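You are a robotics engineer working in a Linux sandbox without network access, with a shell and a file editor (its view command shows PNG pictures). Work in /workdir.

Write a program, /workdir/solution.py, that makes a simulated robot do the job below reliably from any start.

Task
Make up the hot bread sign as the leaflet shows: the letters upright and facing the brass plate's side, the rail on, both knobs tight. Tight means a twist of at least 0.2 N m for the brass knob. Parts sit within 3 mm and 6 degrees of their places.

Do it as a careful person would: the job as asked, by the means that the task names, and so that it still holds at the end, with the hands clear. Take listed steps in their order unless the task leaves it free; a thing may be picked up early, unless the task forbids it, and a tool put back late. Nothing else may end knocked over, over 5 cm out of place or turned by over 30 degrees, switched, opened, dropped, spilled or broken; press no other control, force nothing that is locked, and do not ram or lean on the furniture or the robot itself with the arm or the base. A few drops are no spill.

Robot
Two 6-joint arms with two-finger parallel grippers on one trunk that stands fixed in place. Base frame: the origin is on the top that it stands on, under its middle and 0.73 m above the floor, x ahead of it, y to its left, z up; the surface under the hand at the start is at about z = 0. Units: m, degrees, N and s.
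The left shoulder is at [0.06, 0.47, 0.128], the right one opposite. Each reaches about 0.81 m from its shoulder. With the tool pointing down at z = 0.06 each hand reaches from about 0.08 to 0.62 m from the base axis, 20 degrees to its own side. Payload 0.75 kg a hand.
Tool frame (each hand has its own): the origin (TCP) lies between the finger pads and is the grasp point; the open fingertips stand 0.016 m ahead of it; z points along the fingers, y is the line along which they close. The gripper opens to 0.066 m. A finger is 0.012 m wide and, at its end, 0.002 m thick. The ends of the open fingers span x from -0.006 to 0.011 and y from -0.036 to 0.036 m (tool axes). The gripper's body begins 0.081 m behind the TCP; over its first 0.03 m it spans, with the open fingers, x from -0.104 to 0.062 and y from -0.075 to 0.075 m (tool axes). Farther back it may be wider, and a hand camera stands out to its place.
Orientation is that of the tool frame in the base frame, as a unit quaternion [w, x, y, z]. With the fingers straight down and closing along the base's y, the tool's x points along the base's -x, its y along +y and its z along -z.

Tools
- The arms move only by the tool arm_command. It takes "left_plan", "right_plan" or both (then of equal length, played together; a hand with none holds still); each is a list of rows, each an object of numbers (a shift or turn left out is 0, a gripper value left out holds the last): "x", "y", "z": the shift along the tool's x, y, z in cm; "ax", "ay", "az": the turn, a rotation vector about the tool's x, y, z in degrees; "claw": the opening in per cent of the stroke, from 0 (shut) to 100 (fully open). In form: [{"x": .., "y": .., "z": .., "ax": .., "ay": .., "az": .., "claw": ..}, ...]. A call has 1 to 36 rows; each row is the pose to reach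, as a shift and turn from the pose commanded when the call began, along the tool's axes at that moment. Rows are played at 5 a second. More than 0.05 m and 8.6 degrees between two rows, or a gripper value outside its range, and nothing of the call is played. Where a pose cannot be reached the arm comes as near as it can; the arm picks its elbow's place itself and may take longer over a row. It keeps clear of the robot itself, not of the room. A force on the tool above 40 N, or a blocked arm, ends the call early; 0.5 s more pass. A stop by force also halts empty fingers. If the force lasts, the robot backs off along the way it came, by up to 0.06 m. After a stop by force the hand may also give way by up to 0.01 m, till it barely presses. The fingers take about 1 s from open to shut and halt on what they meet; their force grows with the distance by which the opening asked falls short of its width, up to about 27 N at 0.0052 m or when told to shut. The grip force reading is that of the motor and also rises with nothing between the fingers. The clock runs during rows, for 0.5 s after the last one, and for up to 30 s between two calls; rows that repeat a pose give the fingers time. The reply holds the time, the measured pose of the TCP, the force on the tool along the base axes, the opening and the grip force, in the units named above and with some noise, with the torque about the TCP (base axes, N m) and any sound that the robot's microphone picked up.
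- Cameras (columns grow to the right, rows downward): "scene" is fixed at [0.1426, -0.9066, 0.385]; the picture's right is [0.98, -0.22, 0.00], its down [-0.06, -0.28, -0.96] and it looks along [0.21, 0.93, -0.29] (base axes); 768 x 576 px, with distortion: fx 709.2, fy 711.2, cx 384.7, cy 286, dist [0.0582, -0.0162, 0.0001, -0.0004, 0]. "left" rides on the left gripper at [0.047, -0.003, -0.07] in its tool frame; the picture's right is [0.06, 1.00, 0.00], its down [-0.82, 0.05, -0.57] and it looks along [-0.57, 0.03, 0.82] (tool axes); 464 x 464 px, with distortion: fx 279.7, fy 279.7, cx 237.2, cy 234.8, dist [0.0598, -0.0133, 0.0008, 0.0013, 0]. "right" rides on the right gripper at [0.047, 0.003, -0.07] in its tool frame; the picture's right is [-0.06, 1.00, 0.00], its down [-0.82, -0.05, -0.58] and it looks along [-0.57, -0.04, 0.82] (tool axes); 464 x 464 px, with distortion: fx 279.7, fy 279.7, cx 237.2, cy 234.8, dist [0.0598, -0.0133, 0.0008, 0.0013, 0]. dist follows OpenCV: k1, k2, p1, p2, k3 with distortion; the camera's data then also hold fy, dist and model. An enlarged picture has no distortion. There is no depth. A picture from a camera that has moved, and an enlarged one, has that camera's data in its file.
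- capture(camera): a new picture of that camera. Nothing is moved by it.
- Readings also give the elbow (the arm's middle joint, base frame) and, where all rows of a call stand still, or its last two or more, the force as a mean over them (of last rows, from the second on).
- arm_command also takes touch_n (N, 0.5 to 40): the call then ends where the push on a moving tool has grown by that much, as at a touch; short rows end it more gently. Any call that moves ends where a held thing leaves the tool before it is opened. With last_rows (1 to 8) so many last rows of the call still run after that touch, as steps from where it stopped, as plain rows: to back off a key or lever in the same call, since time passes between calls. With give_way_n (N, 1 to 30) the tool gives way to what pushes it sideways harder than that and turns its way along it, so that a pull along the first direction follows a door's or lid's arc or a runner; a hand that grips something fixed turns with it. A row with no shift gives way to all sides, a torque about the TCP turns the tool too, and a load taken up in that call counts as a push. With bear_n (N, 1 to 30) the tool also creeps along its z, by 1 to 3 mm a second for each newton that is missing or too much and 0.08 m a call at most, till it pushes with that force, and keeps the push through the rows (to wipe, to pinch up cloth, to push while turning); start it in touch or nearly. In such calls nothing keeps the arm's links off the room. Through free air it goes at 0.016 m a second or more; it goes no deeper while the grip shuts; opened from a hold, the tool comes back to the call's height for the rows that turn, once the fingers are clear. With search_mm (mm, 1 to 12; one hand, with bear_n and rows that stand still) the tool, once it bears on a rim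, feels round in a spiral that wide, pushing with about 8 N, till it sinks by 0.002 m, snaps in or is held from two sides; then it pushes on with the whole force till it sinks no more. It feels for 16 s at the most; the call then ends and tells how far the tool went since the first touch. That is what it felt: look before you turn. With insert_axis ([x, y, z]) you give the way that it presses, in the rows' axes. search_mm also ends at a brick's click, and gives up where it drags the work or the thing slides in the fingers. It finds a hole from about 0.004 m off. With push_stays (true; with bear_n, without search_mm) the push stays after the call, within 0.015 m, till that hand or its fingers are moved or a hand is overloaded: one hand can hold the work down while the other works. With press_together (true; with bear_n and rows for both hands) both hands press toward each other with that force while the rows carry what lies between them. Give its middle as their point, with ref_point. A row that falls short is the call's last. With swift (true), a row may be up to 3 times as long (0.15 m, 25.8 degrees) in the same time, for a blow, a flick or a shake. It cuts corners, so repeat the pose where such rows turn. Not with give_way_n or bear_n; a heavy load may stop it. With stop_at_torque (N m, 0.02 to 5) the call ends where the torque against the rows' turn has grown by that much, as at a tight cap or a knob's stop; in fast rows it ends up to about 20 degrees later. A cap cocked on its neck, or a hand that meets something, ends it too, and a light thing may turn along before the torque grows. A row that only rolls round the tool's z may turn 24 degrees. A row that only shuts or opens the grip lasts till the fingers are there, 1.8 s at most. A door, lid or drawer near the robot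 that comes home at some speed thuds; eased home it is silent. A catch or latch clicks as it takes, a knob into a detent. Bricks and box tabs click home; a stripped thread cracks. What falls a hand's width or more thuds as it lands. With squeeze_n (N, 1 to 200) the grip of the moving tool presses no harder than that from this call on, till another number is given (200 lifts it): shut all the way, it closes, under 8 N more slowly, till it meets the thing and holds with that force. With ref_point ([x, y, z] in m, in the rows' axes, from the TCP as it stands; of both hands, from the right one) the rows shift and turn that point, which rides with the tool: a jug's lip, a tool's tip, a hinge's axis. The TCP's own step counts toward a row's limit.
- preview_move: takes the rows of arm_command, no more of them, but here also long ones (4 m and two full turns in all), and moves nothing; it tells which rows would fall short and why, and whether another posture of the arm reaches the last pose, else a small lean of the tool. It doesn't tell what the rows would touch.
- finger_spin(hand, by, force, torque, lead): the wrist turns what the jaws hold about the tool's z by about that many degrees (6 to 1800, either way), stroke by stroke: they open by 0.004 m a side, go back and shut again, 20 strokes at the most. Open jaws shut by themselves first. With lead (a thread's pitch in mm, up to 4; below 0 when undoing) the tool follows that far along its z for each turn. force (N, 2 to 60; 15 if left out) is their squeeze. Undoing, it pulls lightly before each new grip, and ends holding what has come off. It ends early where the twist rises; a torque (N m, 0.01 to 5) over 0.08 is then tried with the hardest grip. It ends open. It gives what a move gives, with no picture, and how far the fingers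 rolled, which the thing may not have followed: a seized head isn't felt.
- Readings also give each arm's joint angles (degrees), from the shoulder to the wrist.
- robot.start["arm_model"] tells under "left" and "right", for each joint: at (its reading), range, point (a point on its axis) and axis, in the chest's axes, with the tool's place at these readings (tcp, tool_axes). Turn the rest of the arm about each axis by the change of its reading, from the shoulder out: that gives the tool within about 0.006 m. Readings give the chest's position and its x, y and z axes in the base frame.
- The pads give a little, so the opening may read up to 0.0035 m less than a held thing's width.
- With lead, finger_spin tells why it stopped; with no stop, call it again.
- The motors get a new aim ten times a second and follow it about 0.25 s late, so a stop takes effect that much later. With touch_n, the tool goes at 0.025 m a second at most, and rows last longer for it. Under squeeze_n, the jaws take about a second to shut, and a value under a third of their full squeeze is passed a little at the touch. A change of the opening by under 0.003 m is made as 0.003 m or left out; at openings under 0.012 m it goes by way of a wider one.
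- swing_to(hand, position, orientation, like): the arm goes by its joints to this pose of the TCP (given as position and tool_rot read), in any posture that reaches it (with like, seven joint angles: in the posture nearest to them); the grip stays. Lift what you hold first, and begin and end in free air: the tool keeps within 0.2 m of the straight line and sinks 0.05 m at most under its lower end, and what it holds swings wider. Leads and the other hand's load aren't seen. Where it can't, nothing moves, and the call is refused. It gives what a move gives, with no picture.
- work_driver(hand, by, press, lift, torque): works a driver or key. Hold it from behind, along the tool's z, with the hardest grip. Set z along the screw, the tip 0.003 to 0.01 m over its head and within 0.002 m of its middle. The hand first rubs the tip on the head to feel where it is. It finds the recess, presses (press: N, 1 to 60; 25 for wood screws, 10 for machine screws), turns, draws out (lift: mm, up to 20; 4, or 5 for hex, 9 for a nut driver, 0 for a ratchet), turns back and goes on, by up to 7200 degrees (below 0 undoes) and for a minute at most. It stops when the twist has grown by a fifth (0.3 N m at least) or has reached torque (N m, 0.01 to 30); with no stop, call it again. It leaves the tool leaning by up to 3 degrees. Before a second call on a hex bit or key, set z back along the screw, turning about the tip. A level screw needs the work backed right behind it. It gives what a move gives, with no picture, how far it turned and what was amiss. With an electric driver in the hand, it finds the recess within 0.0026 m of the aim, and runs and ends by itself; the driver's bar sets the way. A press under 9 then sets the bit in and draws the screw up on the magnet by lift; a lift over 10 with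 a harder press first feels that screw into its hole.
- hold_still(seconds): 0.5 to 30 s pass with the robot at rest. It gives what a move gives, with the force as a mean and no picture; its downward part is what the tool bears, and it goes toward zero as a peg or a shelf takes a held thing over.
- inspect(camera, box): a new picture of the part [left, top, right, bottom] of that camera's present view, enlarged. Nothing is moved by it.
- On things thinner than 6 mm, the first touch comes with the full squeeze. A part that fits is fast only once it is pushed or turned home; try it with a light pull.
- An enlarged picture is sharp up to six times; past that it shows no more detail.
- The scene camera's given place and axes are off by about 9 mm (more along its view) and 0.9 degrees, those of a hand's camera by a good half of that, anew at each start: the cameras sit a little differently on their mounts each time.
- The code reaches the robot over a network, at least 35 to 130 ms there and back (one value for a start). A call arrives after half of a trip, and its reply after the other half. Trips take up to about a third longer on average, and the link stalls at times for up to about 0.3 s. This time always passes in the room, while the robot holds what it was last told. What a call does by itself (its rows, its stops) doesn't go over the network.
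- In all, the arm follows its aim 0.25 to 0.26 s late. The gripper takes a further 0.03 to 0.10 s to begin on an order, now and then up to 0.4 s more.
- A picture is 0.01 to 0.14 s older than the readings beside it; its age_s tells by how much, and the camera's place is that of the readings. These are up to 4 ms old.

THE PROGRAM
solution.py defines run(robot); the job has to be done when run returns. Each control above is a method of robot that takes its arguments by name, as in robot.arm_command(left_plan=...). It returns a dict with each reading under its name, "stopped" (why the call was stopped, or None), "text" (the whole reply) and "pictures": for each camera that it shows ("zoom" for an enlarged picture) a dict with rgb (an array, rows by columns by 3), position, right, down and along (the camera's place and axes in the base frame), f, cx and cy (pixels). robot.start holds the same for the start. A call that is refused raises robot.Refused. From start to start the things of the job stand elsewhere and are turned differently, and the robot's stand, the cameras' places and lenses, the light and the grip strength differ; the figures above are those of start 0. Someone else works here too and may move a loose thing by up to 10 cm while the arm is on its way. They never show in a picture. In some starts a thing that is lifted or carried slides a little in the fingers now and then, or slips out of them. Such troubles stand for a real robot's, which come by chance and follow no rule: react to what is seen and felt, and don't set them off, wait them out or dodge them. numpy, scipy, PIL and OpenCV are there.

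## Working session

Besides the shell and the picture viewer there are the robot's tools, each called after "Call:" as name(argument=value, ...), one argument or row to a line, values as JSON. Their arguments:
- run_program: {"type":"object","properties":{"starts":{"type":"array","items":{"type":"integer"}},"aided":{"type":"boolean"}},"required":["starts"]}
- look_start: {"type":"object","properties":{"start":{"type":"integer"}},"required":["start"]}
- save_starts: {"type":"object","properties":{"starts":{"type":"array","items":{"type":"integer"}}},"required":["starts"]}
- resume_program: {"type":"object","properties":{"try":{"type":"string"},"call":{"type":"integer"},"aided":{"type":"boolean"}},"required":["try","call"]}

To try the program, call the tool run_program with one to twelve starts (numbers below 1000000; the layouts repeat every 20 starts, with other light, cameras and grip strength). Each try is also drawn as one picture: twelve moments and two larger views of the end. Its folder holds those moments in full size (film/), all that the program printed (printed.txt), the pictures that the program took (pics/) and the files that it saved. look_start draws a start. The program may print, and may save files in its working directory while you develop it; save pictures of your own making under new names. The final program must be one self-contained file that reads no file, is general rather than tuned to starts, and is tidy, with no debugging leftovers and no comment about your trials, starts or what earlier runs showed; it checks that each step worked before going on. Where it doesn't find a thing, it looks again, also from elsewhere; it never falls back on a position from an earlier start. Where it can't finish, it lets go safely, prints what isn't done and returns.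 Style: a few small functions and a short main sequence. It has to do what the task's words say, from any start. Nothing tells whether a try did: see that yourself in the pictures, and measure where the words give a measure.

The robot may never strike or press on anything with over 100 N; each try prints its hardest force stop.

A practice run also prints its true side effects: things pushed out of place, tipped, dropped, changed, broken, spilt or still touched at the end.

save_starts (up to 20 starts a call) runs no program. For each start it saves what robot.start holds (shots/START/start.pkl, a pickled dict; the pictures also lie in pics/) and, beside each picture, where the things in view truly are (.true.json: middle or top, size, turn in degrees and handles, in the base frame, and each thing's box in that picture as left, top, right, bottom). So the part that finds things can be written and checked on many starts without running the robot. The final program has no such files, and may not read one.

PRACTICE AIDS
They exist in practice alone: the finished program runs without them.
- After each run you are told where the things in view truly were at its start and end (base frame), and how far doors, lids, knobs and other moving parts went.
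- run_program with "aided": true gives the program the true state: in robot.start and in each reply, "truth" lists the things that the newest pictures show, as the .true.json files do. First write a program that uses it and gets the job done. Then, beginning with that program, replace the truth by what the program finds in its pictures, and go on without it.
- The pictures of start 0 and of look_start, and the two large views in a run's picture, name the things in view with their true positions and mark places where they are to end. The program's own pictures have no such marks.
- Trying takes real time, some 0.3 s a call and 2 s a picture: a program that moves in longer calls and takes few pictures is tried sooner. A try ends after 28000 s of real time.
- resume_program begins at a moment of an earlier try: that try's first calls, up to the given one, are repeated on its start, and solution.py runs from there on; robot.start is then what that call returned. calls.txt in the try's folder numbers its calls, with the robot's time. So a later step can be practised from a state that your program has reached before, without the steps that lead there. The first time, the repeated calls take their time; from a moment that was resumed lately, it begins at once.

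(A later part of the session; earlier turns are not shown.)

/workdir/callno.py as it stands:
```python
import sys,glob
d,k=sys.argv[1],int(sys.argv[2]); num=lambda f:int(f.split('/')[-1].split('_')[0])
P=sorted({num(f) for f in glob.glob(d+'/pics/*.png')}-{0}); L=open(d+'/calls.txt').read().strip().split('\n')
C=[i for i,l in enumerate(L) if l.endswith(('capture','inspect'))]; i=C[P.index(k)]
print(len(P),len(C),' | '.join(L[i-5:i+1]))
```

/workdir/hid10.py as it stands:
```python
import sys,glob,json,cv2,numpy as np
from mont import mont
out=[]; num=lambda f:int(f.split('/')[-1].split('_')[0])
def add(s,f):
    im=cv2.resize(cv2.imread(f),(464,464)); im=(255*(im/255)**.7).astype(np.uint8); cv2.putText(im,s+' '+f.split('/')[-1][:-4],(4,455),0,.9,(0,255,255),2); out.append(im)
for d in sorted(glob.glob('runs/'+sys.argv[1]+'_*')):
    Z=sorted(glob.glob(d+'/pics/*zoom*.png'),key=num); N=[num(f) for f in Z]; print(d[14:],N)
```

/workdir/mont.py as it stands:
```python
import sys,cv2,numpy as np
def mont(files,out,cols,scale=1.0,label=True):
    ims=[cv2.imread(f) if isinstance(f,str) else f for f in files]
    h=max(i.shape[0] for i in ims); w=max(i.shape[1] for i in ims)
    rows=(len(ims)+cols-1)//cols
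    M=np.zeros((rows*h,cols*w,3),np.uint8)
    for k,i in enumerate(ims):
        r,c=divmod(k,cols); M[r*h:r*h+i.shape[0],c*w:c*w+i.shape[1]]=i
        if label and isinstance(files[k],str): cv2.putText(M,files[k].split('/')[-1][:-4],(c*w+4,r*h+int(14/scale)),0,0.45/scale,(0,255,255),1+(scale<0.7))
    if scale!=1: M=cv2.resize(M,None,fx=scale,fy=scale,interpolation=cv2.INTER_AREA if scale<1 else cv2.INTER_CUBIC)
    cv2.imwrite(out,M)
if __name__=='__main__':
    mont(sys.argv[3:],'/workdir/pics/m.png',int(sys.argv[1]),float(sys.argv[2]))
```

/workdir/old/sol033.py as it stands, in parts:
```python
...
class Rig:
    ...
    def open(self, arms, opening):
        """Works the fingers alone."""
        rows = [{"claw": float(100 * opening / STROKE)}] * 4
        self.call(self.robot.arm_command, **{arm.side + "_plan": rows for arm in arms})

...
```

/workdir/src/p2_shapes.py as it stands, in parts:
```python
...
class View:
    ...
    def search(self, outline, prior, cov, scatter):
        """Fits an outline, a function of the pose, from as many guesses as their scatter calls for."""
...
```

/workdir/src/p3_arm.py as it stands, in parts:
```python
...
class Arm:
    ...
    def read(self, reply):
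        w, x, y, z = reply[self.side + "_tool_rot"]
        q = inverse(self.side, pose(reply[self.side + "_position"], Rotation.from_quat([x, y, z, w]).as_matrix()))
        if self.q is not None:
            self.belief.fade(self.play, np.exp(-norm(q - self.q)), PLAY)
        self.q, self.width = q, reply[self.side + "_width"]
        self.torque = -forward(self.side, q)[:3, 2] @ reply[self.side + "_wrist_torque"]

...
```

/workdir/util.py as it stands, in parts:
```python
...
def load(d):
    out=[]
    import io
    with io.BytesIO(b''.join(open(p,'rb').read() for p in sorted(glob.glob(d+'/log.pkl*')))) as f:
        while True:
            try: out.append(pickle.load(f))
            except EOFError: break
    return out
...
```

Call:
run_program(
  starts=[1312,1313,1314,1315,1316,1317,1318,1319,1320,54322,410010,888811],
)

```text
start 1312: the program ran to its end; ended at 3778 s after 1722 calls; force stops 0; side effects: hs knob1 on the floor; picture: runs/067_start1312/film.png
truly, at the start (base frame, m): sign base middle [0.276, -0.008, 0.048], turned -89.0 degrees; letter e tile middle [0.204, 0.417, 0.035], turned -74.0 degrees; letter q tile middle [0.217, 0.373, 0.035], turned -74.0 degrees; letter t tile middle [0.262, 0.434, 0.055], turned -74.0 degrees; letter n tile middle [0.274, 0.39, 0.055], turned -74.0 degrees; letter u tile middle [0.21, -0.319, 0.035], turned -88.0 degrees; letter p tile middle [0.212, -0.365, 0.035], turned -88.0 degrees; letter o tile middle [0.27, -0.317, 0.055], turned -88.0 degrees; letter e tile middle [0.272, -0.362, 0.055], turned -88.0 degrees; accented letter a tile middle [0.274, -0.408, 0.055], turned -88.0 degrees; sign rail middle [0.172, -0.028, 0.008], turned 89.0 degrees; brass knob middle [0.357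, 0.268, 0.013], turned -25.0 degrees; brass knob middle [0.495, -0.268, 0.013], turned -13.0 degrees; rail rest middle [0.38, 0.02, 0.009], turned -90.0 degrees; leaflet middle [0.532, 0.034, 0.133], turned -91.0 degrees; letter r tile middle [0.214, -0.411, 0.035], turned -88.0 degrees
truly, at the end (base frame, m): sign base middle [0.276, -0.008, 0.048], turned -90.0 degrees; letter e tile middle [0.276, -0.162, 0.045], turned -90.0 degrees; letter q tile middle [0.275, 0.017, 0.045], turned -89.0 degrees; letter t tile middle [0.276, -0.127, 0.045], turned -90.0 degrees; letter n tile middle [0.276, -0.091, 0.045], turned -90.0 degrees; letter u tile middle [0.275, -0.019, 0.045], turned -90.0 degrees; letter p tile middle [0.274, 0.147, 0.045], turned -90.0 degrees; letter o tile middle [0.275, 0.075, 0.045], turned -90.0 degrees; letter e tile middle [0.275, -0.055, 0.045], turned -90.0 degrees; accented letter a tile middle [0.274, 0.111, 0.045], turned -90.0 degrees; sign rail middle [0.276, -0.008, 0.078], turned 90.0 degrees; brass knob middle [0.277, -0.2, 0.098], turned -57.0 degrees; letter f tile middle [0.287, 0.345, 0.055], turned -74.0 degrees; letter block middle [0.246, 0.381, 0.018], turned -74.0 degrees; letter a tile middle [0.229, 0.329, 0.035], turned -74.0 degrees; letter r tile middle [0.216, -0.411, 0.035], turned -87.0 degrees
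Setback: the arm fell short: stopped in row 3 (right hand): the held thing left the tool; the commanded pose is now the measured one
Setback: the knob is no longer where it was
Setback: the knob is nowhere to be seen
Setback: cannot tell how the knob lies
Setback: cannot tell how the knob lies
Setback: cannot tell how the knob lies
Setback: the knob is nowhere to be seen
Setback: cannot tell how the knob lies
Setback: cannot tell how the knob lies
Setback: cannot tell how the knob lies
Setback: the knob is nowhere to be seen
Setback: cannot tell how the knob lies
Setback: cannot tell how the knob lies
Not done: the knobs (too many setbacks).

start 1313: the program ran to its end; ended at 1327 s after 998 calls; force stops 0; side effects: none; picture: runs/067_start1313/film.png
truly, at the start (base frame, m): sign base middle [0.271, -0.029, 0.048], turned -96.0 degrees; letter e tile middle [0.243, 0.362, 0.035], turned -75.0 degrees; letter q tile middle [0.255, 0.318, 0.035], turned -75.0 degrees; letter t tile middle [0.301, 0.378, 0.055], turned -75.0 degrees; letter n tile middle [0.313, 0.334, 0.055], turned -75.0 degrees; letter u tile middle [0.254, -0.306, 0.035], turned -86.0 degrees; letter p tile middle [0.258, -0.351, 0.035], turned -86.0 degrees; letter o tile middle [0.314, -0.301, 0.055], turned -86.0 degrees; letter e tile middle [0.318, -0.347, 0.055], turned -86.0 degrees; accented letter a tile middle [0.321, -0.393, 0.055], turned -86.0 degrees; sign rail middle [0.478, -0.026, 0.026], turned -91.0 degrees; brass knob middle [0.552, 0.267, 0.013], turned -41.0 degrees; brass knob middle [0.407, -0.187, 0.013], turned -156.0 degrees; rail rest middle [0.455, 0.0, 0.009], turned -96.0 degrees; letter block middle [0.288, -0.349, 0.018], turned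 -86.0 degrees; letter r tile middle [0.261, -0.397, 0.035], turned -86.0 degrees
truly, at the end (base frame, m): sign base middle [0.268, -0.03, 0.048], turned -96.0 degrees; letter n tile middle [0.259, -0.112, 0.045], turned -96.0 degrees; letter u tile middle [0.266, -0.041, 0.045], turned -96.0 degrees; letter e tile middle [0.262, -0.077, 0.045], turned -96.0 degrees; sign rail middle [0.268, -0.03, 0.078], turned -96.0 degrees; brass knob middle [0.287, 0.161, 0.098], turned -59.0 degrees; brass knob middle [0.248, -0.221, 0.099], turned -72.0 degrees; letter r tile middle [0.263, -0.398, 0.035], turned -85.0 degrees; letter block middle [0.289, -0.349, 0.018], turned -85.0 degrees; letter f tile middle [0.325, 0.289, 0.055], turned -75.0 degrees; letter block middle [0.284, 0.326, 0.018], turned -75.0 degrees; letter a tile middle [0.267, 0.273, 0.035], turned -75.0 degrees
Setback: the knob is no longer where it was

start 1314: the program ran to its end; ended at 1388 s after 1089 calls; force stops 0; side effects: none; picture: runs/067_start1314/film.png
truly, at the start (base frame, m): sign base middle [0.293, -0.025, 0.048], turned -90.0 degrees; letter e tile middle [0.256, 0.34, 0.035], turned -55.0 degrees; letter q tile middle [0.283, 0.302, 0.035], turned -55.0 degrees; letter t tile middle [0.305, 0.374, 0.055], turned -55.0 degrees; letter n tile middle [0.332, 0.337, 0.055], turned -55.0 degrees; letter u tile middle [0.226, -0.369, 0.035], turned -86.0 degrees; letter p tile middle [0.23, -0.414, 0.035], turned -86.0 degrees; letter o tile middle [0.286, -0.364, 0.055], turned -86.0 degrees; letter e tile middle [0.29, -0.41, 0.055], turned -86.0 degrees; accented letter a tile middle [0.293, -0.456, 0.055], turned -86.0 degrees; sign rail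 middle [0.509, 0.044, 0.008], turned -91.0 degrees; brass knob middle [0.573, 0.262, 0.013], turned 131.0 degrees; brass knob middle [0.365, -0.111, 0.013], turned -90.0 degrees; rail rest middle [0.433, -0.055, 0.009], turned -90.0 degrees; letter a tile middle [0.309, 0.265, 0.035], turned -55.0 degrees; letter f tile middle [0.358, 0.299, 0.055], turned -55.0 degrees
truly, at the end (base frame, m): sign base middle [0.291, -0.024, 0.048], turned -90.0 degrees; letter e tile middle [0.29, -0.179, 0.045], turned -90.0 degrees; letter q tile middle [0.29, 0.001, 0.045], turned -90.0 degrees; letter t tile middle [0.29, -0.143, 0.045], turned -90.0 degrees; letter n tile middle [0.29, -0.107, 0.045], turned -90.0 degrees; letter u tile middle [0.29, -0.035, 0.045], turned -90.0 degrees; letter p tile middle [0.29, 0.13, 0.045], turned -90.0 degrees; letter o tile middle [0.29, 0.059, 0.045], turned -90.0 degrees; letter e tile middle [0.29, -0.071, 0.045], turned -90.0 degrees; accented letter a tile middle [0.29, 0.094, 0.045], turned -90.0 degrees; sign rail middle [0.291, -0.024, 0.078], turned 90.0 degrees; brass knob middle [0.291, 0.168, 0.099], turned -83.0 degrees; brass knob middle [0.291, -0.216, 0.099], turned 84.0 degrees; letter r tile middle [0.234, -0.46, 0.035], turned -86.0 degrees; letter f tile middle [0.358, 0.299, 0.055], turned -55.0 degrees; letter block middle [0.307, 0.32, 0.018], turned -55.0 degrees

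start 1315: the program ran to its end; ended at 1282 s after 1008 calls; force stops 0; side effects: none; picture: runs/067_start1315/film.png
truly, at the start (base frame, m): sign base middle [0.256, -0.005, 0.048], turned -94.0 degrees; letter e tile middle [0.202, 0.439, 0.035], turned -105.0 degrees; letter q tile middle [0.19, 0.395, 0.035], turned -105.0 degrees; letter t tile middle [0.26, 0.423, 0.055], turned -105.0 degrees; letter n tile middle [0.248, 0.379, 0.055], turned -105.0 degrees; letter u tile middle [0.194, -0.322, 0.035], turned -69.0 degrees; letter p tile middle [0.211, -0.364, 0.035], turned -69.0 degrees; letter o tile middle [0.25, -0.3, 0.055], turned -69.0 degrees; letter e tile middle [0.267, -0.342, 0.055], turned -69.0 degrees; accented letter a tile middle [0.284, -0.385, 0.055], turned -69.0 degrees; sign rail middle [0.405, -0.036, 0.026], turned -90.0 degrees; brass knob middle [0.547, 0.297, 0.013], turned -4.0 degrees; brass knob middle [0.47, -0.346, 0.013], turned -41.0 degrees; rail rest middle [0.405, -0.036, 0.009], turned -90.0 degrees; letter r tile middle [0.228, -0.407, 0.035], turned -69.0 degrees; leaflet middle [0.588, -0.061, 0.133], turned -88.0 degrees
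truly, at the end (base frame, m): sign base middle [0.255, -0.005, 0.048], turned -94.0 degrees; sign rail middle [0.255, -0.004, 0.078], turned -94.0 degrees; brass knob middle [0.269, 0.187, 0.099], turned -16.0 degrees; brass knob middle [0.24, -0.196, 0.098], turned 118.0 degrees; letter r tile middle [0.228, -0.407, 0.035], turned -68.0 degrees; letter f tile middle [0.236, 0.335, 0.055], turned -105.0 degrees; letter block middle [0.22, 0.387, 0.018], turned -105.0 degrees; letter a tile middle [0.178, 0.35, 0.035], turned -105.0 degrees; letter block middle [0.24, -0.353, 0.018], turned -68.0 degrees
Setback: the knob is no longer where it was

start 1316: the program ran to its end; ended at 1108 s after 870 calls; force stops 0; side effects: none; picture: runs/067_start1316/film.png
truly, at the start (base frame, m): sign base middle [0.215, 0.05, 0.048], turned 72.0 degrees; letter e tile middle [0.377, 0.428, 0.035], turned -77.0 degrees; letter q tile middle [0.388, 0.383, 0.035], turned -77.0 degrees; letter t tile middle [0.435, 0.441, 0.055], turned -77.0 degrees; letter n tile middle [0.446, 0.397, 0.055], turned -77.0 degrees; letter u tile middle [0.256, -0.235, 0.035], turned -104.0 degrees; letter p tile middle [0.246, -0.28, 0.035], turned -104.0 degrees; letter o tile middle [0.315, -0.249, 0.055], turned -104.0 degrees; letter e tile middle [0.304, -0.294, 0.055], turned -104.0 degrees; accented letter a tile middle [0.293, -0.338, 0.055], turned -104.0 degrees; sign rail middle [0.419, 0.039, 0.026], turned -93.0 degrees; brass knob middle [0.185, 0.37, 0.013], turned 18.0 degrees; brass knob middle [0.573, -0.258, 0.013], turned -48.0 degrees; rail rest middle [0.419, 0.039, 0.009], turned -93.0 degrees; letter block middle [0.275, -0.287, 0.018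], turned -104.0 degrees; letter r tile middle [0.235, -0.324, 0.035], turned -104.0 degrees
truly, at the end (base frame, m): sign base middle [0.213, 0.05, 0.048], turned 72.0 degrees; letter e tile middle [0.228, 0.094, 0.045], turned 72.0 degrees; letter q tile middle [0.206, 0.027, 0.045], turned 73.0 degrees; letter t tile middle [0.25, 0.164, 0.045], turned 72.0 degrees; letter n tile middle [0.239, 0.129, 0.045], turned 73.0 degrees; letter u tile middle [0.217, 0.061, 0.045], turned 73.0 degrees; letter p tile middle [0.167, -0.098, 0.045], turned 72.0 degrees; letter o tile middle [0.189, -0.029, 0.045], turned 73.0 degrees; letter e tile middle [0.261, 0.198, 0.045], turned 73.0 degrees; accented letter a tile middle [0.178, -0.064, 0.045], turned 73.0 degrees; sign rail middle [0.213, 0.049, 0.077], turned -108.0 degrees; brass knob middle [0.271, 0.233, 0.098], turned 71.0 degrees; brass knob middle [0.155, -0.133, 0.098], turned 4.0 degrees; letter r tile middle [0.235, -0.323, 0.035], turned -104.0 degrees; letter a tile middle [0.399, 0.339, 0.035], turned -77.0 degrees; letter f tile middle [0.458, 0.352, 0.055], turned -77.0 degrees

start 1317: the program ran to its end; ended at 1292 s after 1011 calls; force stops 0; side effects: none; picture: runs/067_start1317/film.png
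truly, at the start (base frame, m): sign base middle [0.203, 0.032, 0.048], turned -83.0 degrees; letter e tile middle [0.212, 0.414, 0.035], turned -105.0 degrees; letter q tile middle [0.201, 0.37, 0.035], turned -105.0 degrees; letter t tile middle [0.271, 0.399, 0.055], turned -105.0 degrees; letter n tile middle [0.259, 0.354, 0.055], turned -105.0 degrees; letter u tile middle [0.146, -0.256, 0.035], turned -78.0 degrees; letter p tile middle [0.156, -0.301, 0.035], turned -78.0 degrees; letter o tile middle [0.205, -0.244, 0.055], turned -78.0 degrees; letter e tile middle [0.215, -0.288, 0.055], turned -78.0 degrees; accented letter a tile middle [0.224, -0.333, 0.055], turned -78.0 degrees; sign rail middle [0.34, 0.044, 0.008], turned 86.0 degrees; brass knob middle [0.513, 0.404, 0.013], turned 160.0 degrees; brass knob middle [0.522, -0.35, 0.013], turned -44.0 degrees; rail rest middle [0.392, 0.076, 0.009], turned -94.0 degrees; letter r tile middle [0.166, -0.346, 0.035], turned -78.0 degrees; letter block middle [0.186, -0.295, 0.018], turned -78.0 degrees
truly, at the end (base frame, m): sign base middle [0.201, 0.032, 0.048], turned -83.0 degrees; letter e tile middle [0.219, -0.122, 0.045], turned -83.0 degrees; letter q tile middle [0.198, 0.057, 0.045], turned -83.0 degrees; letter t tile middle [0.215, -0.087, 0.045], turned -83.0 degrees; letter n tile middle [0.21, -0.05, 0.045], turned -83.0 degrees; letter u tile middle [0.202, 0.021, 0.045], turned -83.0 degrees; letter p tile middle [0.182, 0.186, 0.045], turned -83.0 degrees; letter o tile middle [0.191, 0.115, 0.045], turned -83.0 degrees; letter e tile middle [0.206, -0.014, 0.045], turned -83.0 degrees; accented letter a tile middle [0.187, 0.15, 0.045], turned -83.0 degrees; sign rail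 middle [0.201, 0.032, 0.078], turned 97.0 degrees; brass knob middle [0.178, 0.223, 0.098], turned 98.0 degrees; brass knob middle [0.224, -0.159, 0.098], turned -44.0 degrees; letter f tile middle [0.248, 0.31, 0.055], turned -105.0 degrees; letter block middle [0.231, 0.362, 0.018], turned -105.0 degrees; letter a tile middle [0.19, 0.325, 0.035], turned -105.0 degrees

start 1318: the program ran to its end; ended at 1233 s after 972 calls; force stops 0; side effects: none; picture: runs/067_start1318/film.png
truly, at the start (base frame, m): sign base middle [0.273, -0.004, 0.048], turned -85.0 degrees; letter e tile middle [0.295, 0.387, 0.035], turned -72.0 degrees; letter q tile middle [0.309, 0.344, 0.035], turned -72.0 degrees; letter t tile middle [0.352, 0.406, 0.055], turned -72.0 degrees; letter n tile middle [0.366, 0.362, 0.055], turned -72.0 degrees; letter u tile middle [0.337, -0.298, 0.035], turned -124.0 degrees; letter p tile middle [0.311, -0.336, 0.035], turned -124.0 degrees; letter o tile middle [0.386, -0.331, 0.055], turned -124.0 degrees; letter e tile middle [0.361, -0.369, 0.055], turned -124.0 degrees; accented letter a tile middle [0.335, -0.408, 0.055], turned -124.0 degrees; sign rail middle [0.158, -0.037, 0.008], turned -91.0 degrees; brass knob middle [0.538, 0.304, 0.013], turned 4.0 degrees; brass knob middle [0.394, -0.18, 0.013], turned -7.0 degrees; rail rest middle [0.38, 0.02, 0.009], turned -90.0 degrees; letter block middle [0.336, -0.353, 0.018], turned -124.0 degrees; letter r tile middle [0.285, -0.374, 0.035], turned -124.0 degrees
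truly, at the end (base frame, m): sign base middle [0.271, -0.003, 0.048], turned -85.0 degrees; letter e tile middle [0.284, -0.158, 0.045], turned -85.0 degrees; letter q tile middle [0.269, 0.021, 0.045], turned -85.0 degrees; letter t tile middle [0.281, -0.122, 0.045], turned -86.0 degrees; letter n tile middle [0.278, -0.086, 0.045], turned -85.0 degrees; letter u tile middle [0.272, -0.014, 0.045], turned -85.0 degrees; letter p tile middle [0.258, 0.151, 0.045], turned -86.0 degrees; letter o tile middle [0.264, 0.079, 0.045], turned -86.0 degrees; letter e tile middle [0.275, -0.05, 0.045], turned -85.0 degrees; accented letter a tile middle [0.261, 0.115, 0.045], turned -85.0 degrees; sign rail middle [0.272, -0.003, 0.078], turned -85.0 degrees; brass knob middle [0.256, 0.188, 0.098], turned 93.0 degrees; brass knob middle [0.287, -0.195, 0.098], turned -22.0 degrees; letter r tile middle [0.285, -0.374, 0.035], turned -124.0 degrees; letter f tile middle [0.381, 0.319, 0.055], turned -72.0 degrees; letter block middle [0.336, -0.354, 0.018], turned -124.0 degrees

start 1319: the program ran to its end; ended at 1238 s after 991 calls; force stops 0; side effects: none; picture: runs/067_start1319/film.png
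truly, at the start (base frame, m): sign base middle [0.245, 0.0, 0.048], turned -79.0 degrees; letter e tile middle [0.16, 0.351, 0.035], turned -62.0 degrees; letter q tile middle [0.182, 0.31, 0.035], turned -62.0 degrees; letter t tile middle [0.213, 0.379, 0.055], turned -62.0 degrees; letter n tile middle [0.235, 0.339, 0.055], turned -62.0 degrees; letter u tile middle [0.283, -0.285, 0.035], turned -113.0 degrees; letter p tile middle [0.265, -0.327, 0.035], turned -113.0 degrees; letter o tile middle [0.338, -0.309, 0.055], turned -113.0 degrees; letter e tile middle [0.32, -0.351, 0.055], turned -113.0 degrees; accented letter a tile middle [0.301, -0.393, 0.055], turned -113.0 degrees; sign rail middle [0.464, 0.093, 0.008], turned -91.0 degrees; brass knob middle [0.415, -0.288, 0.013], turned -138.0 degrees; rail rest middle [0.402, 0.06, 0.009], turned -94.0 degrees; letter r tile middle [0.246, -0.369, 0.035], turned -113.0 degrees; letter block middle [0.293, -0.339, 0.018], turned -113.0 degrees; leaflet middle [0.607, -0.026, 0.133], turned -94.0 degrees
truly, at the end (base frame, m): sign base middle [0.244, 0.0, 0.048], turned -79.0 degrees; letter u tile middle [0.245, -0.011, 0.045], turned -79.0 degrees; letter p tile middle [0.214, 0.152, 0.045], turned -79.0 degrees; letter o tile middle [0.228, 0.082, 0.045], turned -79.0 degrees; letter e tile middle [0.252, -0.046, 0.045], turned -79.0 degrees; accented letter a tile middle [0.221, 0.117, 0.045], turned -79.0 degrees; sign rail middle [0.243, 0.001, 0.077], turned -79.0 degrees; brass knob middle [0.208, 0.189, 0.098], turned 112.0 degrees; brass knob middle [0.279, -0.188, 0.098], turned -157.0 degrees; letter r tile middle [0.247, -0.369, 0.035], turned -113.0 degrees; letter f tile middle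 [0.257, 0.299, 0.055], turned -62.0 degrees; letter block middle [0.293, -0.339, 0.018], turned -113.0 degrees; letter block middle [0.209, 0.325, 0.018], turned -62.0 degrees; letter a tile middle [0.204, 0.27, 0.035], turned -62.0 degrees

start 1320: the program ran to its end; ended at 1172 s after 972 calls; force stops 0; side effects: none; picture: runs/067_start1320/film.png
truly, at the start (base frame, m): sign base middle [0.291, 0.0, 0.048], turned -84.0 degrees; letter e tile middle [0.231, 0.373, 0.035], turned -67.0 degrees; letter q tile middle [0.249, 0.33, 0.035], turned -67.0 degrees; letter t tile middle [0.286, 0.396, 0.055], turned -67.0 degrees; letter n tile middle [0.304, 0.354, 0.055], turned -67.0 degrees; letter u tile middle [0.227, -0.301, 0.035], turned -85.0 degrees; letter p tile middle [0.231, -0.347, 0.035], turned -85.0 degrees; letter o tile middle [0.287, -0.296, 0.055], turned -85.0 degrees; letter e tile middle [0.29, -0.342, 0.055], turned -85.0 degrees; accented letter a tile middle [0.294, -0.388, 0.055], turned -85.0 degrees; sign rail middle [0.438, -0.003, 0.026], turned -89.0 degrees; brass knob middle [0.512, 0.215, 0.013], turned -165.0 degrees; brass knob middle [0.52, -0.387, 0.013], turned -123.0 degrees; letter f tile middle [0.322, 0.312, 0.055], turned -67.0 degrees; letter block middle [0.277, 0.342, 0.018], turned -67.0 degrees; letter a tile middle [0.267, 0.288, 0.035], turned -67.0 degrees
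truly, at the end (base frame, m): sign base middle [0.289, 0.0, 0.048], turned -84.0 degrees; letter e tile middle [0.304, -0.154, 0.045], turned -84.0 degrees; letter q tile middle [0.287, 0.025, 0.045], turned -84.0 degrees; letter t tile middle [0.301, -0.118, 0.045], turned -85.0 degrees; letter n tile middle [0.297, -0.083, 0.045], turned -84.0 degrees; letter u tile middle [0.29, -0.01, 0.045], turned -84.0 degrees; letter p tile middle [0.274, 0.154, 0.045], turned -84.0 degrees; letter o tile middle [0.281, 0.083, 0.045], turned -84.0 degrees; letter e tile middle [0.293, -0.047, 0.045], turned -84.0 degrees; accented letter a tile middle [0.277, 0.119, 0.045], turned -84.0 degrees; sign rail middle [0.289, -0.001, 0.077], turned -84.0 degrees; brass knob middle [0.27, 0.191, 0.098], turned -143.0 degrees; brass knob middle [0.308, -0.191, 0.098], turned -110.0 degrees; letter r tile middle [0.235, -0.392, 0.035], turned -86.0 degrees; letter f tile middle [0.322, 0.311, 0.055], turned -67.0 degrees; letter block middle [0.277, 0.342, 0.018], turned -67.0 degrees

start 54322: the program ran to its end; ended at 1588 s after 1130 calls; force stops 0; side effects: none; picture: runs/067_start54322/film.png
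truly, at the start (base frame, m): sign base middle [0.25, 0.021, 0.048], turned 73.0 degrees; letter e tile middle [0.307, 0.442, 0.035], turned -79.0 degrees; letter q tile middle [0.316, 0.397, 0.035], turned -79.0 degrees; letter t tile middle [0.366, 0.453, 0.055], turned -79.0 degrees; letter n tile middle [0.375, 0.408, 0.055], turned -79.0 degrees; letter u tile middle [0.376, -0.315, 0.035], turned -53.0 degrees; letter p tile middle [0.403, -0.352, 0.035], turned -53.0 degrees; letter o tile middle [0.424, -0.279, 0.055], turned -53.0 degrees; letter e tile middle [0.451, -0.316, 0.055], turned -53.0 degrees; accented letter a tile middle [0.479, -0.353, 0.055], turned -53.0 degrees; sign rail middle [0.417, 0.07, 0.026], turned -88.0 degrees; brass knob middle [0.498, 0.157, 0.013], turned 89.0 degrees; brass knob middle [0.185, -0.422, 0.013], turned 96.0 degrees; rail rest middle [0.417, 0.07, 0.009], turned -88.0 degrees; leaflet middle [0.648, 0.063, 0.133], turned -86.0 degrees; letter r tile middle [0.43, -0.388, 0.035], turned -53.0 degrees
truly, at the end (base frame, m): sign base middle [0.248, 0.022, 0.048], turned 74.0 degrees; letter e tile middle [0.262, 0.067, 0.045], turned 74.0 degrees; letter q tile middle [0.242, -0.002, 0.045], turned 74.0 degrees; letter t tile middle [0.282, 0.136, 0.045], turned 74.0 degrees; letter n tile middle [0.272, 0.101, 0.045], turned 74.0 degrees; letter u tile middle [0.252, 0.033, 0.045], turned 74.0 degrees; letter p tile middle [0.206, -0.126, 0.045], turned 74.0 degrees; letter o tile middle [0.226, -0.057, 0.045], turned 74.0 degrees; letter e tile middle [0.292, 0.171, 0.045], turned 74.0 degrees; accented letter a tile middle [0.216, -0.092, 0.045], turned 74.0 degrees; sign rail middle [0.248, 0.022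, 0.078], turned -106.0 degrees; brass knob middle [0.302, 0.207, 0.098], turned 75.0 degrees; brass knob middle [0.195, -0.162, 0.098], turned -53.0 degrees; letter f tile middle [0.384, 0.363, 0.055], turned -79.0 degrees; letter a tile middle [0.325, 0.351, 0.035], turned -79.0 degrees; letter block middle [0.346, 0.402, 0.018], turned -79.0 degrees
Setback: the arm fell short: stopped in row 5 (right hand): the held thing left the tool; the commanded pose is now the measured one
Setback: the arm fell short: stopped in row 5 (left hand): the held thing left the tool; the commanded pose is now the measured one

start 410010: the program ran to its end; ended at 1330 s after 1097 calls; force stops 0; side effects: none; picture: runs/067_start410010/film.png
truly, at the start (base frame, m): sign base middle [0.21, 0.089, 0.048], turned 85.0 degrees; letter e tile middle [0.231, 0.483, 0.035], turned -106.0 degrees; letter q tile middle [0.219, 0.439, 0.035], turned -106.0 degrees; letter t tile middle [0.289, 0.467, 0.055], turned -106.0 degrees; letter n tile middle [0.277, 0.423, 0.055], turned -106.0 degrees; letter u tile middle [0.107, -0.211, 0.035], turned -103.0 degrees; letter p tile middle [0.097, -0.256, 0.035], turned -103.0 degrees; letter o tile middle [0.165, -0.225, 0.055], turned -103.0 degrees; letter e tile middle [0.155, -0.27, 0.055], turned -103.0 degrees; accented letter a tile middle [0.145, -0.315, 0.055], turned -103.0 degrees; sign rail middle [0.415, 0.058, 0.013], turned -95.0 degrees; brass knob middle [0.369, 0.38, 0.013], turned -139.0 degrees; brass knob middle [0.253, -0.33, 0.013], turned 149.0 degrees; rail rest middle [0.346, 0.068, 0.009], turned -89.0 degrees; leaflet middle [0.555, 0.131, 0.133], turned -88.0 degrees; letter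 block middle [0.126, -0.263, 0.018], turned -103.0 degrees
truly, at the end (base frame, m): sign base middle [0.209, 0.088, 0.048], turned 85.0 degrees; letter e tile middle [0.214, 0.135, 0.045], turned 85.0 degrees; letter q tile middle [0.207, 0.063, 0.045], turned 85.0 degrees; letter t tile middle [0.22, 0.206, 0.045], turned 85.0 degrees; letter n tile middle [0.216, 0.171, 0.045], turned 85.0 degrees; letter u tile middle [0.211, 0.099, 0.045], turned 85.0 degrees; letter p tile middle [0.196, -0.066, 0.045], turned 85.0 degrees; letter o tile middle [0.202, 0.006, 0.045], turned 85.0 degrees; letter e tile middle [0.223, 0.242, 0.045], turned 85.0 degrees; accented letter a tile middle [0.199, -0.03, 0.045], turned 86.0 degrees; sign rail middle [0.209, 0.089, 0.077], turned -95.0 degrees; brass knob middle [0.225, 0.279, 0.098], turned 114.0 degrees; brass knob middle [0.193, -0.103, 0.098], turned 105.0 degrees; letter f tile middle [0.264, 0.378, 0.055], turned -106.0 degrees; letter a tile middle [0.206, 0.394, 0.035], turned -106.0 degrees; letter block middle [0.248, 0.431, 0.018], turned -106.0 degrees

start 888811: the program ran to its end; ended at 1319 s after 1023 calls; force stops 0; side effects: none; picture: runs/067_start888811/film.png
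truly, at the start (base frame, m): sign base middle [0.227, 0.121, 0.048], turned -87.0 degrees; letter e tile middle [0.216, 0.541, 0.035], turned -79.0 degrees; letter q tile middle [0.225, 0.496, 0.035], turned -79.0 degrees; letter t tile middle [0.274, 0.552, 0.055], turned -79.0 degrees; letter n tile middle [0.283, 0.507, 0.055], turned -79.0 degrees; letter u tile middle [0.194, -0.157, 0.035], turned -100.0 degrees; letter p tile middle [0.186, -0.202, 0.035], turned -100.0 degrees; letter o tile middle [0.253, -0.167, 0.055], turned -100.0 degrees; letter e tile middle [0.245, -0.213, 0.055], turned -100.0 degrees; accented letter a tile middle [0.237, -0.258, 0.055], turned -100.0 degrees; sign rail middle [0.351, 0.103, 0.026], turned 94.0 degrees; brass knob middle [0.002, 0.143, 0.013], turned -117.0 degrees; brass knob middle [0.357, -0.248, 0.013], turned 91.0 degrees; rail rest middle [0.358, 0.122, 0.009], turned -86.0 degrees; letter block middle [0.216, -0.208, 0.018], turned -100.0 degrees; leaflet middle [0.54, 0.019, 0.133], turned -96.0 degrees
truly, at the end (base frame, m): sign base middle [0.226, 0.121, 0.048], turned -87.0 degrees; letter e tile middle [0.233, -0.034, 0.045], turned -87.0 degrees; letter q tile middle [0.224, 0.145, 0.045], turned -87.0 degrees; letter t tile middle [0.232, 0.001, 0.045], turned -87.0 degrees; letter n tile middle [0.229, 0.038, 0.045], turned -87.0 degrees; letter u tile middle [0.226, 0.11, 0.045], turned -87.0 degrees; letter o tile middle [0.221, 0.204, 0.045], turned -87.0 degrees; letter e tile middle [0.228, 0.074, 0.045], turned -87.0 degrees; accented letter a tile middle [0.219, 0.24, 0.045], turned -86.0 degrees; sign rail middle [0.226, 0.121, 0.077], turned 93.0 degrees; brass knob middle [0.216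, 0.312, 0.098], turned 136.0 degrees; brass knob middle [0.236, -0.071, 0.098], turned 50.0 degrees; letter f tile middle [0.293, 0.462, 0.055], turned -79.0 degrees; letter a tile middle [0.234, 0.451, 0.035], turned -79.0 degrees; letter block middle [0.255, 0.502, 0.018], turned -79.0 degrees; letter r tile middle [0.179, -0.248, 0.035], turned -99.0 degrees
```

```bash
cd /workdir && cmp solution.py old/final067.py; python3 hid10.py 067; python3 - <<'EOF'
import glob,json
num=lambda f:int(f.split('/')[-1].split('_')[0])
d='/workdir/runs/067_start1312'
F=[f for f in sorted(glob.glob(d+'/pics/*t.json'),key=num) if 600<num(f)<1250]
print(' '.join(f"{num(f)}{f.split('_')[-1][0]}{[round(x*100) for x in json.load(open(f))['position']]}".replace(' ','') for f in F))
EOF
```

```text
1312 [18, 114, 121, 128, 652, 656, 660, 1138, 1142, 1146, 1173, 1177, 1181, 1284, 1288, 1293, 1484, 1488, 1492, 1511, 1515, 1519, 1539, 1543, 1547, 1750, 1754, 1758, 1788, 1792, 1796]
1313 [18, 23, 117, 124, 131, 631, 637, 643]
1314 [18, 121, 126, 133]
1315 [15, 101, 108, 115, 646, 650, 654]
1316 [18, 26, 102, 107, 114]
1317 [18, 26, 122, 129, 136]
1318 [18, 112, 119, 126]
1319 [18, 26, 115, 120, 127]
1320 [18, 112, 119, 126]
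410010 [15, 20, 113, 120, 127]
54322 [18, 26, 109, 114, 121, 536, 540, 544, 587, 594, 598, 883, 887, 891, 919, 925, 931]
888811 [15, 20, 123, 130, 137]
601r[28,-21,19] 610l[27,18,20] 611r[28,-20,20] 618r[48,-22,26] 620r[47,-22,12] 624r[47,-22,15] 633r[13,-9,29] 636r[32,-36,40] 639r[36,-49,39] 645l[8,11,40] 648l[16,29,40] 651l[20,26,28] 655l[36,49,28] 659l[51,26,28] 664l[31,25,26] 666l[31,25,12] 670l[31,25,15] 675l[15,-1,14] 677l[14,-1,10] 682l[15,-1,12] 688r[15,0,26] 690r[15,0,11] 694r[15,0,15] 700r[24,-20,20] 701r[24,-20,20] 704r[23,-20,18] 708r[23,-20,17] 711r[23,-20,21] 715r[30,-24,27] 717r[30,-24,22] 722r[32,-17,18] 746r[32,-17,18] 767r[32,-17,18] 789r[32,-17,18] 812r[32,-17,18] 835r[32,-17,18] 857r[32,-18,17] 878r[32,-18,17] 886r[32,-22,18] 896r[30,-24,22] 902l[31,26,26] 910l[12,7,29] 913l[16,26,40] 917l[7,11,40] 920l[16,28,40] 923l[15,39,40] 926l[29,37,40] 929l[25,23,40] 935r[8,-12,39] 938r[16,-36,39] 941r[28,-38,39] 944r[24,-24,39] 949l[8,42,40] 952l[26,43,40] 956l[24,32,40] 959l[39,55,41] 962l[34,40,40] 965l[12,25,40] 968l[2,14,40] 971l[17,28,40] 975l[27,60,40] 978l[12,61,40] 983r[8,-43,40] 988l[23,39,40] 993r[26,-24,40] 998l[26,25,39] 1001l[36,22,39] 1007r[31,-62,40] 1010r[33,-41,40] 1013r[12,-25,39] 1016r[2,-15,39] 1021l[18,35,40] 1024l[20,36,40] 1029r[26,-60,40] 1032r[11,-61,40] 1041l[12,7,28] 1044l[16,26,40] 1047l[7,11,39] 1050l[16,29,40] 1053l[15,39,39] 1056l[26,20,39] 1059l[29,37,40] 1063l[24,23,40] 1068r[8,-12,40] 1071r[16,-36,39] 1074r[29,-38,40] 1077r[24,-25,40] 1082l[8,42,40] 1085l[26,43,40] 1088l[23,32,40] 1092l[39,56,41] 1095l[34,40,40] 1098l[12,25,40] 1101l[2,14,40] 1104l[17,28,40] 1107l[27,60,40] 1110l[11,61,40] 1115r[8,-42,40] 1120l[23,39,40] 1124l[20,36,40] 1129r[26,-24,40] 1134l[20,36,40] 1137l[17,33,28] 1141l[31,55,28] 1145l[46,33,28] 1155r[13,-25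,40] 1160l[14,22,40] 1163l[33,38,40] 1166l[7,11,40] 1169l[22,27,39] 1172l[19,26,27] 1176l[31,54,28] 1180l[45,33,28] 1190r[12,-9,28] 1195l[20,38,40] 1198l[7,11,40] 1201l[16,29,40] 1204l[22,38,40] 1207l[16,43,40] 1210l[26,24,40] 1213l[29,37,40] 1216l[24,23,40] 1221r[8,-12,40] 1224r[16,-36,39] 1227r[28,-38,40] 1230r[24,-25,40] 1236l[8,42,40] 1239l[26,23,40] 1242l[38,56,40] 1245l[34,35,40] 1248l[34,40,40]
```

View /workdir/runs/067_start1312/film.png

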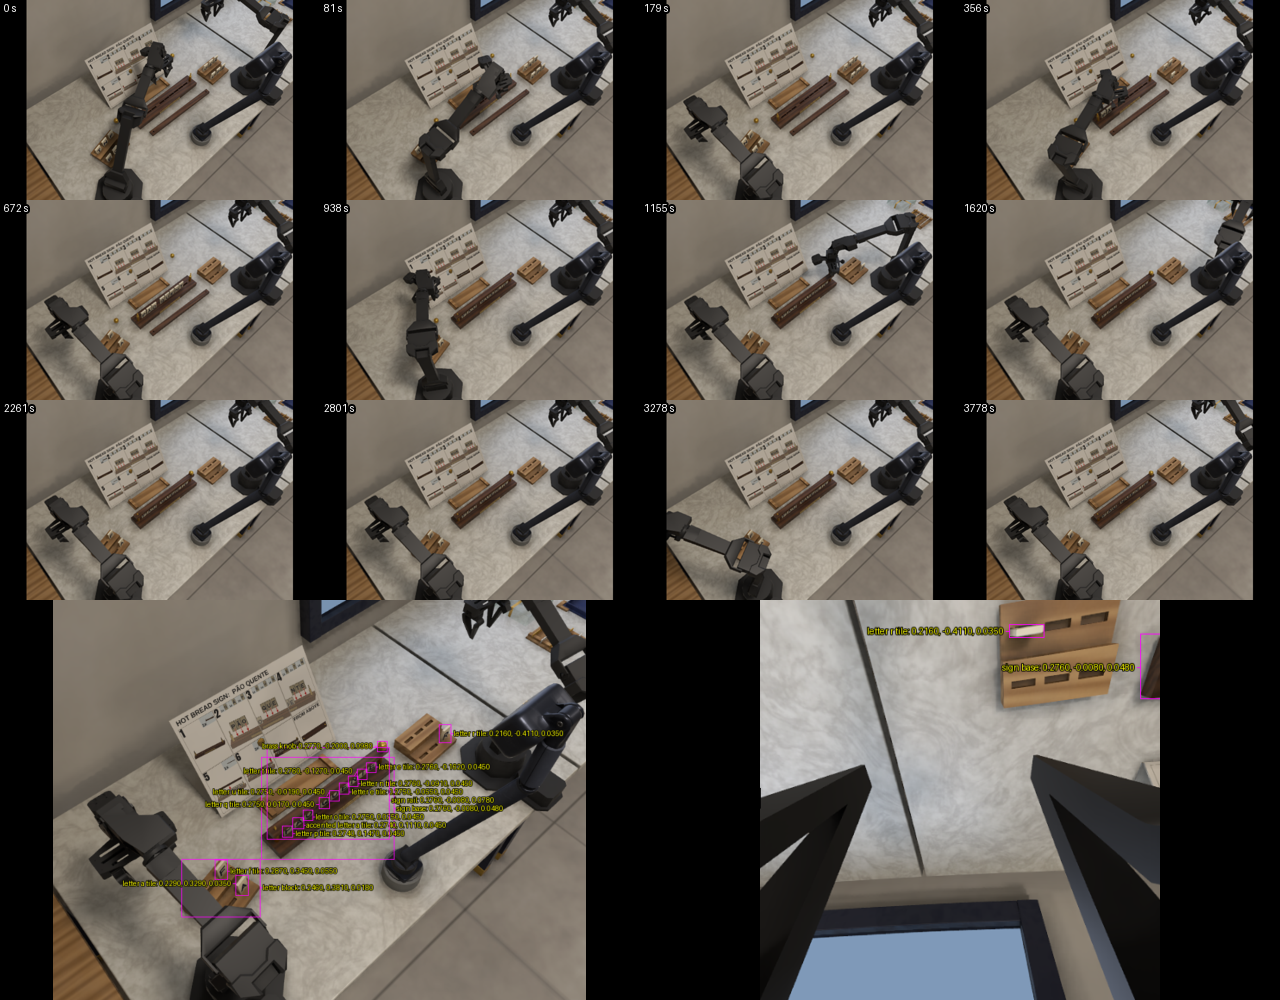

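```bash
cd /workdir && cat src/p5_plan.py; python3 callno.py runs/067_start1312 624; python3 callno.py runs/067_start1312 633; ls runs/067_start1312 runs/067_start1312/film
```

```text
# ---------------------------------------------------------------- planning

LIMITS = rad([(-115, -85, -88, -150, -95, -165), (115, 66, 80, 150, 120, 165)])


def excess(value, easy, most):
    """A cost that is nil up to the easy value, one at the most that will do and endless beyond."""
    part = np.maximum((value - easy) / (most - easy), 0)
    return np.where(part > 1, np.inf, part**2)


def span(part, grip):
    """The part's width between the fingers."""
    return round(float(part.shape.size[np.abs(grip[:3, 1]).argmax()]), 3)


def opening_for(part, grip):
    return min(span(part, grip) + 0.018, 0.038)


def clearance(shape, T, obstacles):
    gaps = [0.05]
    for other, place in obstacles.items():
        D = inv(place) @ T
        if norm(apply(D, shape.middle) - other.shape.middle) < (norm(shape.size) + norm(other.shape.size)) / 2:
            gaps.append(other.shape.gaps(apply(D, shape.points)).min())
            gaps.append(shape.gaps(apply(inv(D), other.shape.points)).min())
    return min(gaps)


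def strain(side, T, obstacles, opening=STROKE, lift=np.eye(4)):
    """How awkward a tool pose is; endless where it is out of reach or too near something."""
    cost = excess(max(norm(wrist(side, T)), norm(wrist(side, lift @ T))), 0.51, 0.572)
    cost += excess(apply(T, PALM)[:, 2].min(), 0.03, 0.008) + 6 * (1 + T[2, 2])
    if cost < np.inf:
        cost += excess(inverse(side, T), 0.6 * LIMITS, LIMITS).sum()
    if cost < np.inf:
        cost += excess(clearance(hand_shape(opening), T, obstacles), 0.02, 0.0015)
    return float(cost)


def effort(part, hold, T, obstacles):
    """The strain of holding a part at T."""
    return sum(strain(side, T @ grip, obstacles, opening_for(part, grip), part.lift) for side, grip in hold.items())


def picking_effort(world, part, hold, obstacles):
    """The effort of a hold where the part lies. One that has failed, or leaves the fingers little play, counts more."""
    cost = effort(part, hold, part.pose(), obstacles) + sum(hold is failed for failed in part.failed_holds)
    cost += 3 * any(span(part, grip) > 0.03 for grip in hold.values())
    for arm in world.rig.arms:
        near = cost < np.inf and arm.side in hold and norm(part.centre() - shoulder(arm.side)) < 0.26
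        if near and not world.rig.clears_body(arm, part.pose() @ hold[arm.side]):
            return np.inf
    return cost


def free_spots(part, obstacles, rests):
    """Poses on the table between the arms in which the part may be put down, each with a cost."""
    spots = []
    places = np.array(list(product(range(90, 440, 15), range(-150, 151, 15), [0]))) * MM
    far = np.max([norm(places - shoulder(side), axis=1) for side in SIDE], axis=0)
    for yaw, rest in product(ANY_YAW, rests):
        T = turn(z=yaw) @ rest
        points = places[:, None] + apply(T, part.shape.points[::3])
        room = np.min([other.shape.gaps(apply(inv(P), points)).min(1) for other, P in obstacles.items()], axis=0)
        costs = excess(room, 0.04, 0.008) + 2 * far
        for _ in range(6):
            k = costs.argmin()
            spots.append((costs[k], pose(places[k]) @ T))
            costs[norm(places - places[k], axis=1) < 0.04] = np.inf
    return spots


def cheapest(options, extra):
    """Of options that begin with a cost, the best one once extra(option) is added to that; None if none will do."""
    best, least = None, np.inf
    for option in sorted(options, key=lambda option: option[0]):
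        cost = option[0] + extra(option) if option[0] < least else np.inf
        if cost < least:
            best, least = (cost, *option[1:]), cost
    return best


def ways_to(part, holds, goals, obstacles):
    """For each hold that gets the part to one of the goals: the cost, the hold and the best goal."""
    found = [(hold, cheapest(goals, lambda goal: effort(part, hold, goal[1], obstacles))) for hold in holds]
    return [(goal[0], hold, goal[1]) for hold, goal in found if goal]


def route(world, part):
    """How to hold the part and where to take it next: to one of its seats, or else to a stop on the way there."""
    obstacles = world.poses(but=part)
    ways = ways_to(part, part.seating_holds, [(0, world.base.pose() @ seat) for seat in part.seats], obstacles)
    for stops in range(3):
        way = cheapest(ways, lambda way: picking_effort(world, part, way[1], obstacles))
        if way:
            return way[1], way[2], stops
        onward = [(cost, T, cheapest(ways, lambda way: effort(part, way[1], T, obstacles)))
                  for cost, T in free_spots(part, obstacles, part.rests[:1]) if cost < np.inf]
        ways = ways_to(part, part.holds, [(cost + way[0], T) for cost, T, way in onward if way], obstacles)
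    return None


def meeting(world, part):
    """How one hand picks up a part that is not upright, how the other takes it over, and where."""
    obstacles, options = world.poses(but=part), []
    places = [shift(x, 0, 235) @ turn(x=roll) @ turn(z=yaw)
              for x, roll, yaw in product((250, 290), (-90, -45, 45, 90), range(0, 360, 90 if part.tumbles else 180))]
    for (first, second), (giver, taker) in product(part.handovers * int(part.pose()[2, 2] < 0.8), permutations(SIDE)):
        cost = picking_effort(world, part, {giver: first}, obstacles)
        options += [(cost, {giver: first}, {taker: second}, T) for T in places]
    best = cheapest(options, lambda option: effort(part, option[1] | option[2], option[3], obstacles))
    return best and best[1:]


def slide(world, part):
    """How to hold a part that is hemmed in, and where to slide it along the table so that it can be lifted."""
    obstacles, start, goals = world.poses(but=part), part.pose(), []
    least = min(clearance(part.shape, start, obstacles), 0.008) - 0.002
    holds = part.holds + part.righting_holds()
    for along, across in product(range(-180, 181, 60), (-60, -15, 0, 15, 60)):
        T = pose(apply(turn(z=heading(start)), (along * MM, across * MM, 0))) @ start
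        gaps = [clearance(part.shape, between(start, T, k / 6), obstacles) for k in range(1, 7)]
        if min(gaps) > least and part.centre()[2] < 0.02:
            goals.append((min(effort(part, hold, T, obstacles) for hold in holds) - 20 * np.mean(gaps), T))
    ways = ways_to(part, part.dragging_holds, goals, obstacles)
    best = cheapest(ways, lambda way: picking_effort(world, part, way[1], obstacles))
    return best and best[1:]


def way_out(world, part):
    """How to lift a small part out of a tight place, however it lies."""
    obstacles = world.poses(but=part)
    best = cheapest([(0, hold) for hold in part.plucking_holds()],
                    lambda option: picking_effort(world, part, option[1], obstacles))
    return best and best[1:]


# ---------------------------------------------------------------- getting about

def raised(arm, T):
    """The tip pose T, lifted as far as it takes to pass over everything and drawn in to stay within reach."""
    tool = T @ inv(arm.grip.value)
    tool[2, 3] = max(tool[2, 3], 0.15 if isinstance(arm.load, Knob) else 0.195)
    return forward(arm.side, inverse(arm.side, tool, 0.57)) @ arm.grip.value


def fly(rig, arm, T, **options):
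    if arm.way(raised(arm, arm.tip())) > 0.02:
        rig.move([arm], raised(arm, arm.tip()), step=25)
    rig.sweep(arm, raised(arm, T), **options)


def park(rig, but=()):
    for arm in rig.arms:
        T = home(arm.side) @ arm.grip.value
        if arm not in but and arm.way(T) > 0.05:
            fly(rig, arm, T)


def gaze(world, point, yaws, arms=None, height=400, slants=range(6, 60, 10), off_axis=16, cost=lambda eye: 0):
    """Takes a picture of a point, looking toward one of the yaws at one of the slants; None if no hand can."""
    obstacles, options = {thing: T for thing, T in world.poses().items() if not isinstance(thing.holder, Arm)}, []
    for arm, yaw, slant in product(arms or world.rig.arms, yaws, slants):
        eye = pose((*point[:2], height * MM)) @ turn(z=yaw) @ shift(x=(point[2] / MM - height) * np.tan(rad(slant)))
        T = eye @ downward(0, 0, 0, 0, slant - off_axis) @ shift(-47, 0, 70)
        options.append((cost(eye[:3, 3]) + arm.way(T @ arm.grip.value), arm, T))
    best = cheapest(options, lambda option: strain(option[1].side, option[2], obstacles))
    if best is None:
        return None
    _, arm, T = best
    park(world.rig, but=[arm])
    fly(world.rig, arm, T @ arm.grip.value, opening=None if arm.load else STROKE)
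    return world.look(arm)
432 432 568 817.2 s arm_command | 569 817.3 s capture | 570 819.8 s arm_command | 571 821.1 s arm_command | 572 822.8 s arm_command | 573 822.8 s capture
432 432 576 827.0 s arm_command | 577 828.4 s arm_command | 578 829.8 s arm_command | 579 833.1 s arm_command | 580 834.0 s swing_to | 581 834.0 s capture
runs/067_start1312:
calls.txt
film
film.png
pics
printed.txt
solution.py

runs/067_start1312/film:
00_0s.png
01_81s.png
02_179s.png
03_356s.png
04_672s.png
05_938s.png
06_1155s.png
07_1620s.png
08_2261s.png
09_2801s.png
10_3278s.png
11_3778s.png
```

```bash
cd /workdir && python3 - <<'EOF'
import glob,re
for f in sorted(glob.glob('runs/*/dev.txt')):
    L=open(f).read().split('\n')
    for i,l in enumerate(L):
        if 'TROUBLE' in l and 'left the tool' in l:
            r=[x for x in L[:i] if 'ROUTE' in x or 'MEET' in x or 'PLUCK' in x][-1]
            if 'knob' not in r: continue
            s=[x for x in L[:i] if 'sees knob' in x][-1]
            nx=[x for x in L[i:] if 'ROUTE' in x or 'MEET' in x or 'PLUCK' in x][:1]
            g=lambda x:re.findall(r'\[(.*?)\]',x)
            print(f.split('/')[1],int(l.split()[0])-int(s.split()[0]),re.search(r'row \d+',l)[0],'from',g(r)[0],'to',g(r)[2] if 'ROUTE' in r else '', '=> found',g(nx[0])[0] if nx else None)
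EOF
```

```text
Traceback (most recent call last):
  File "<stdin>", line 6, in <module>
IndexError: list index out of range
```

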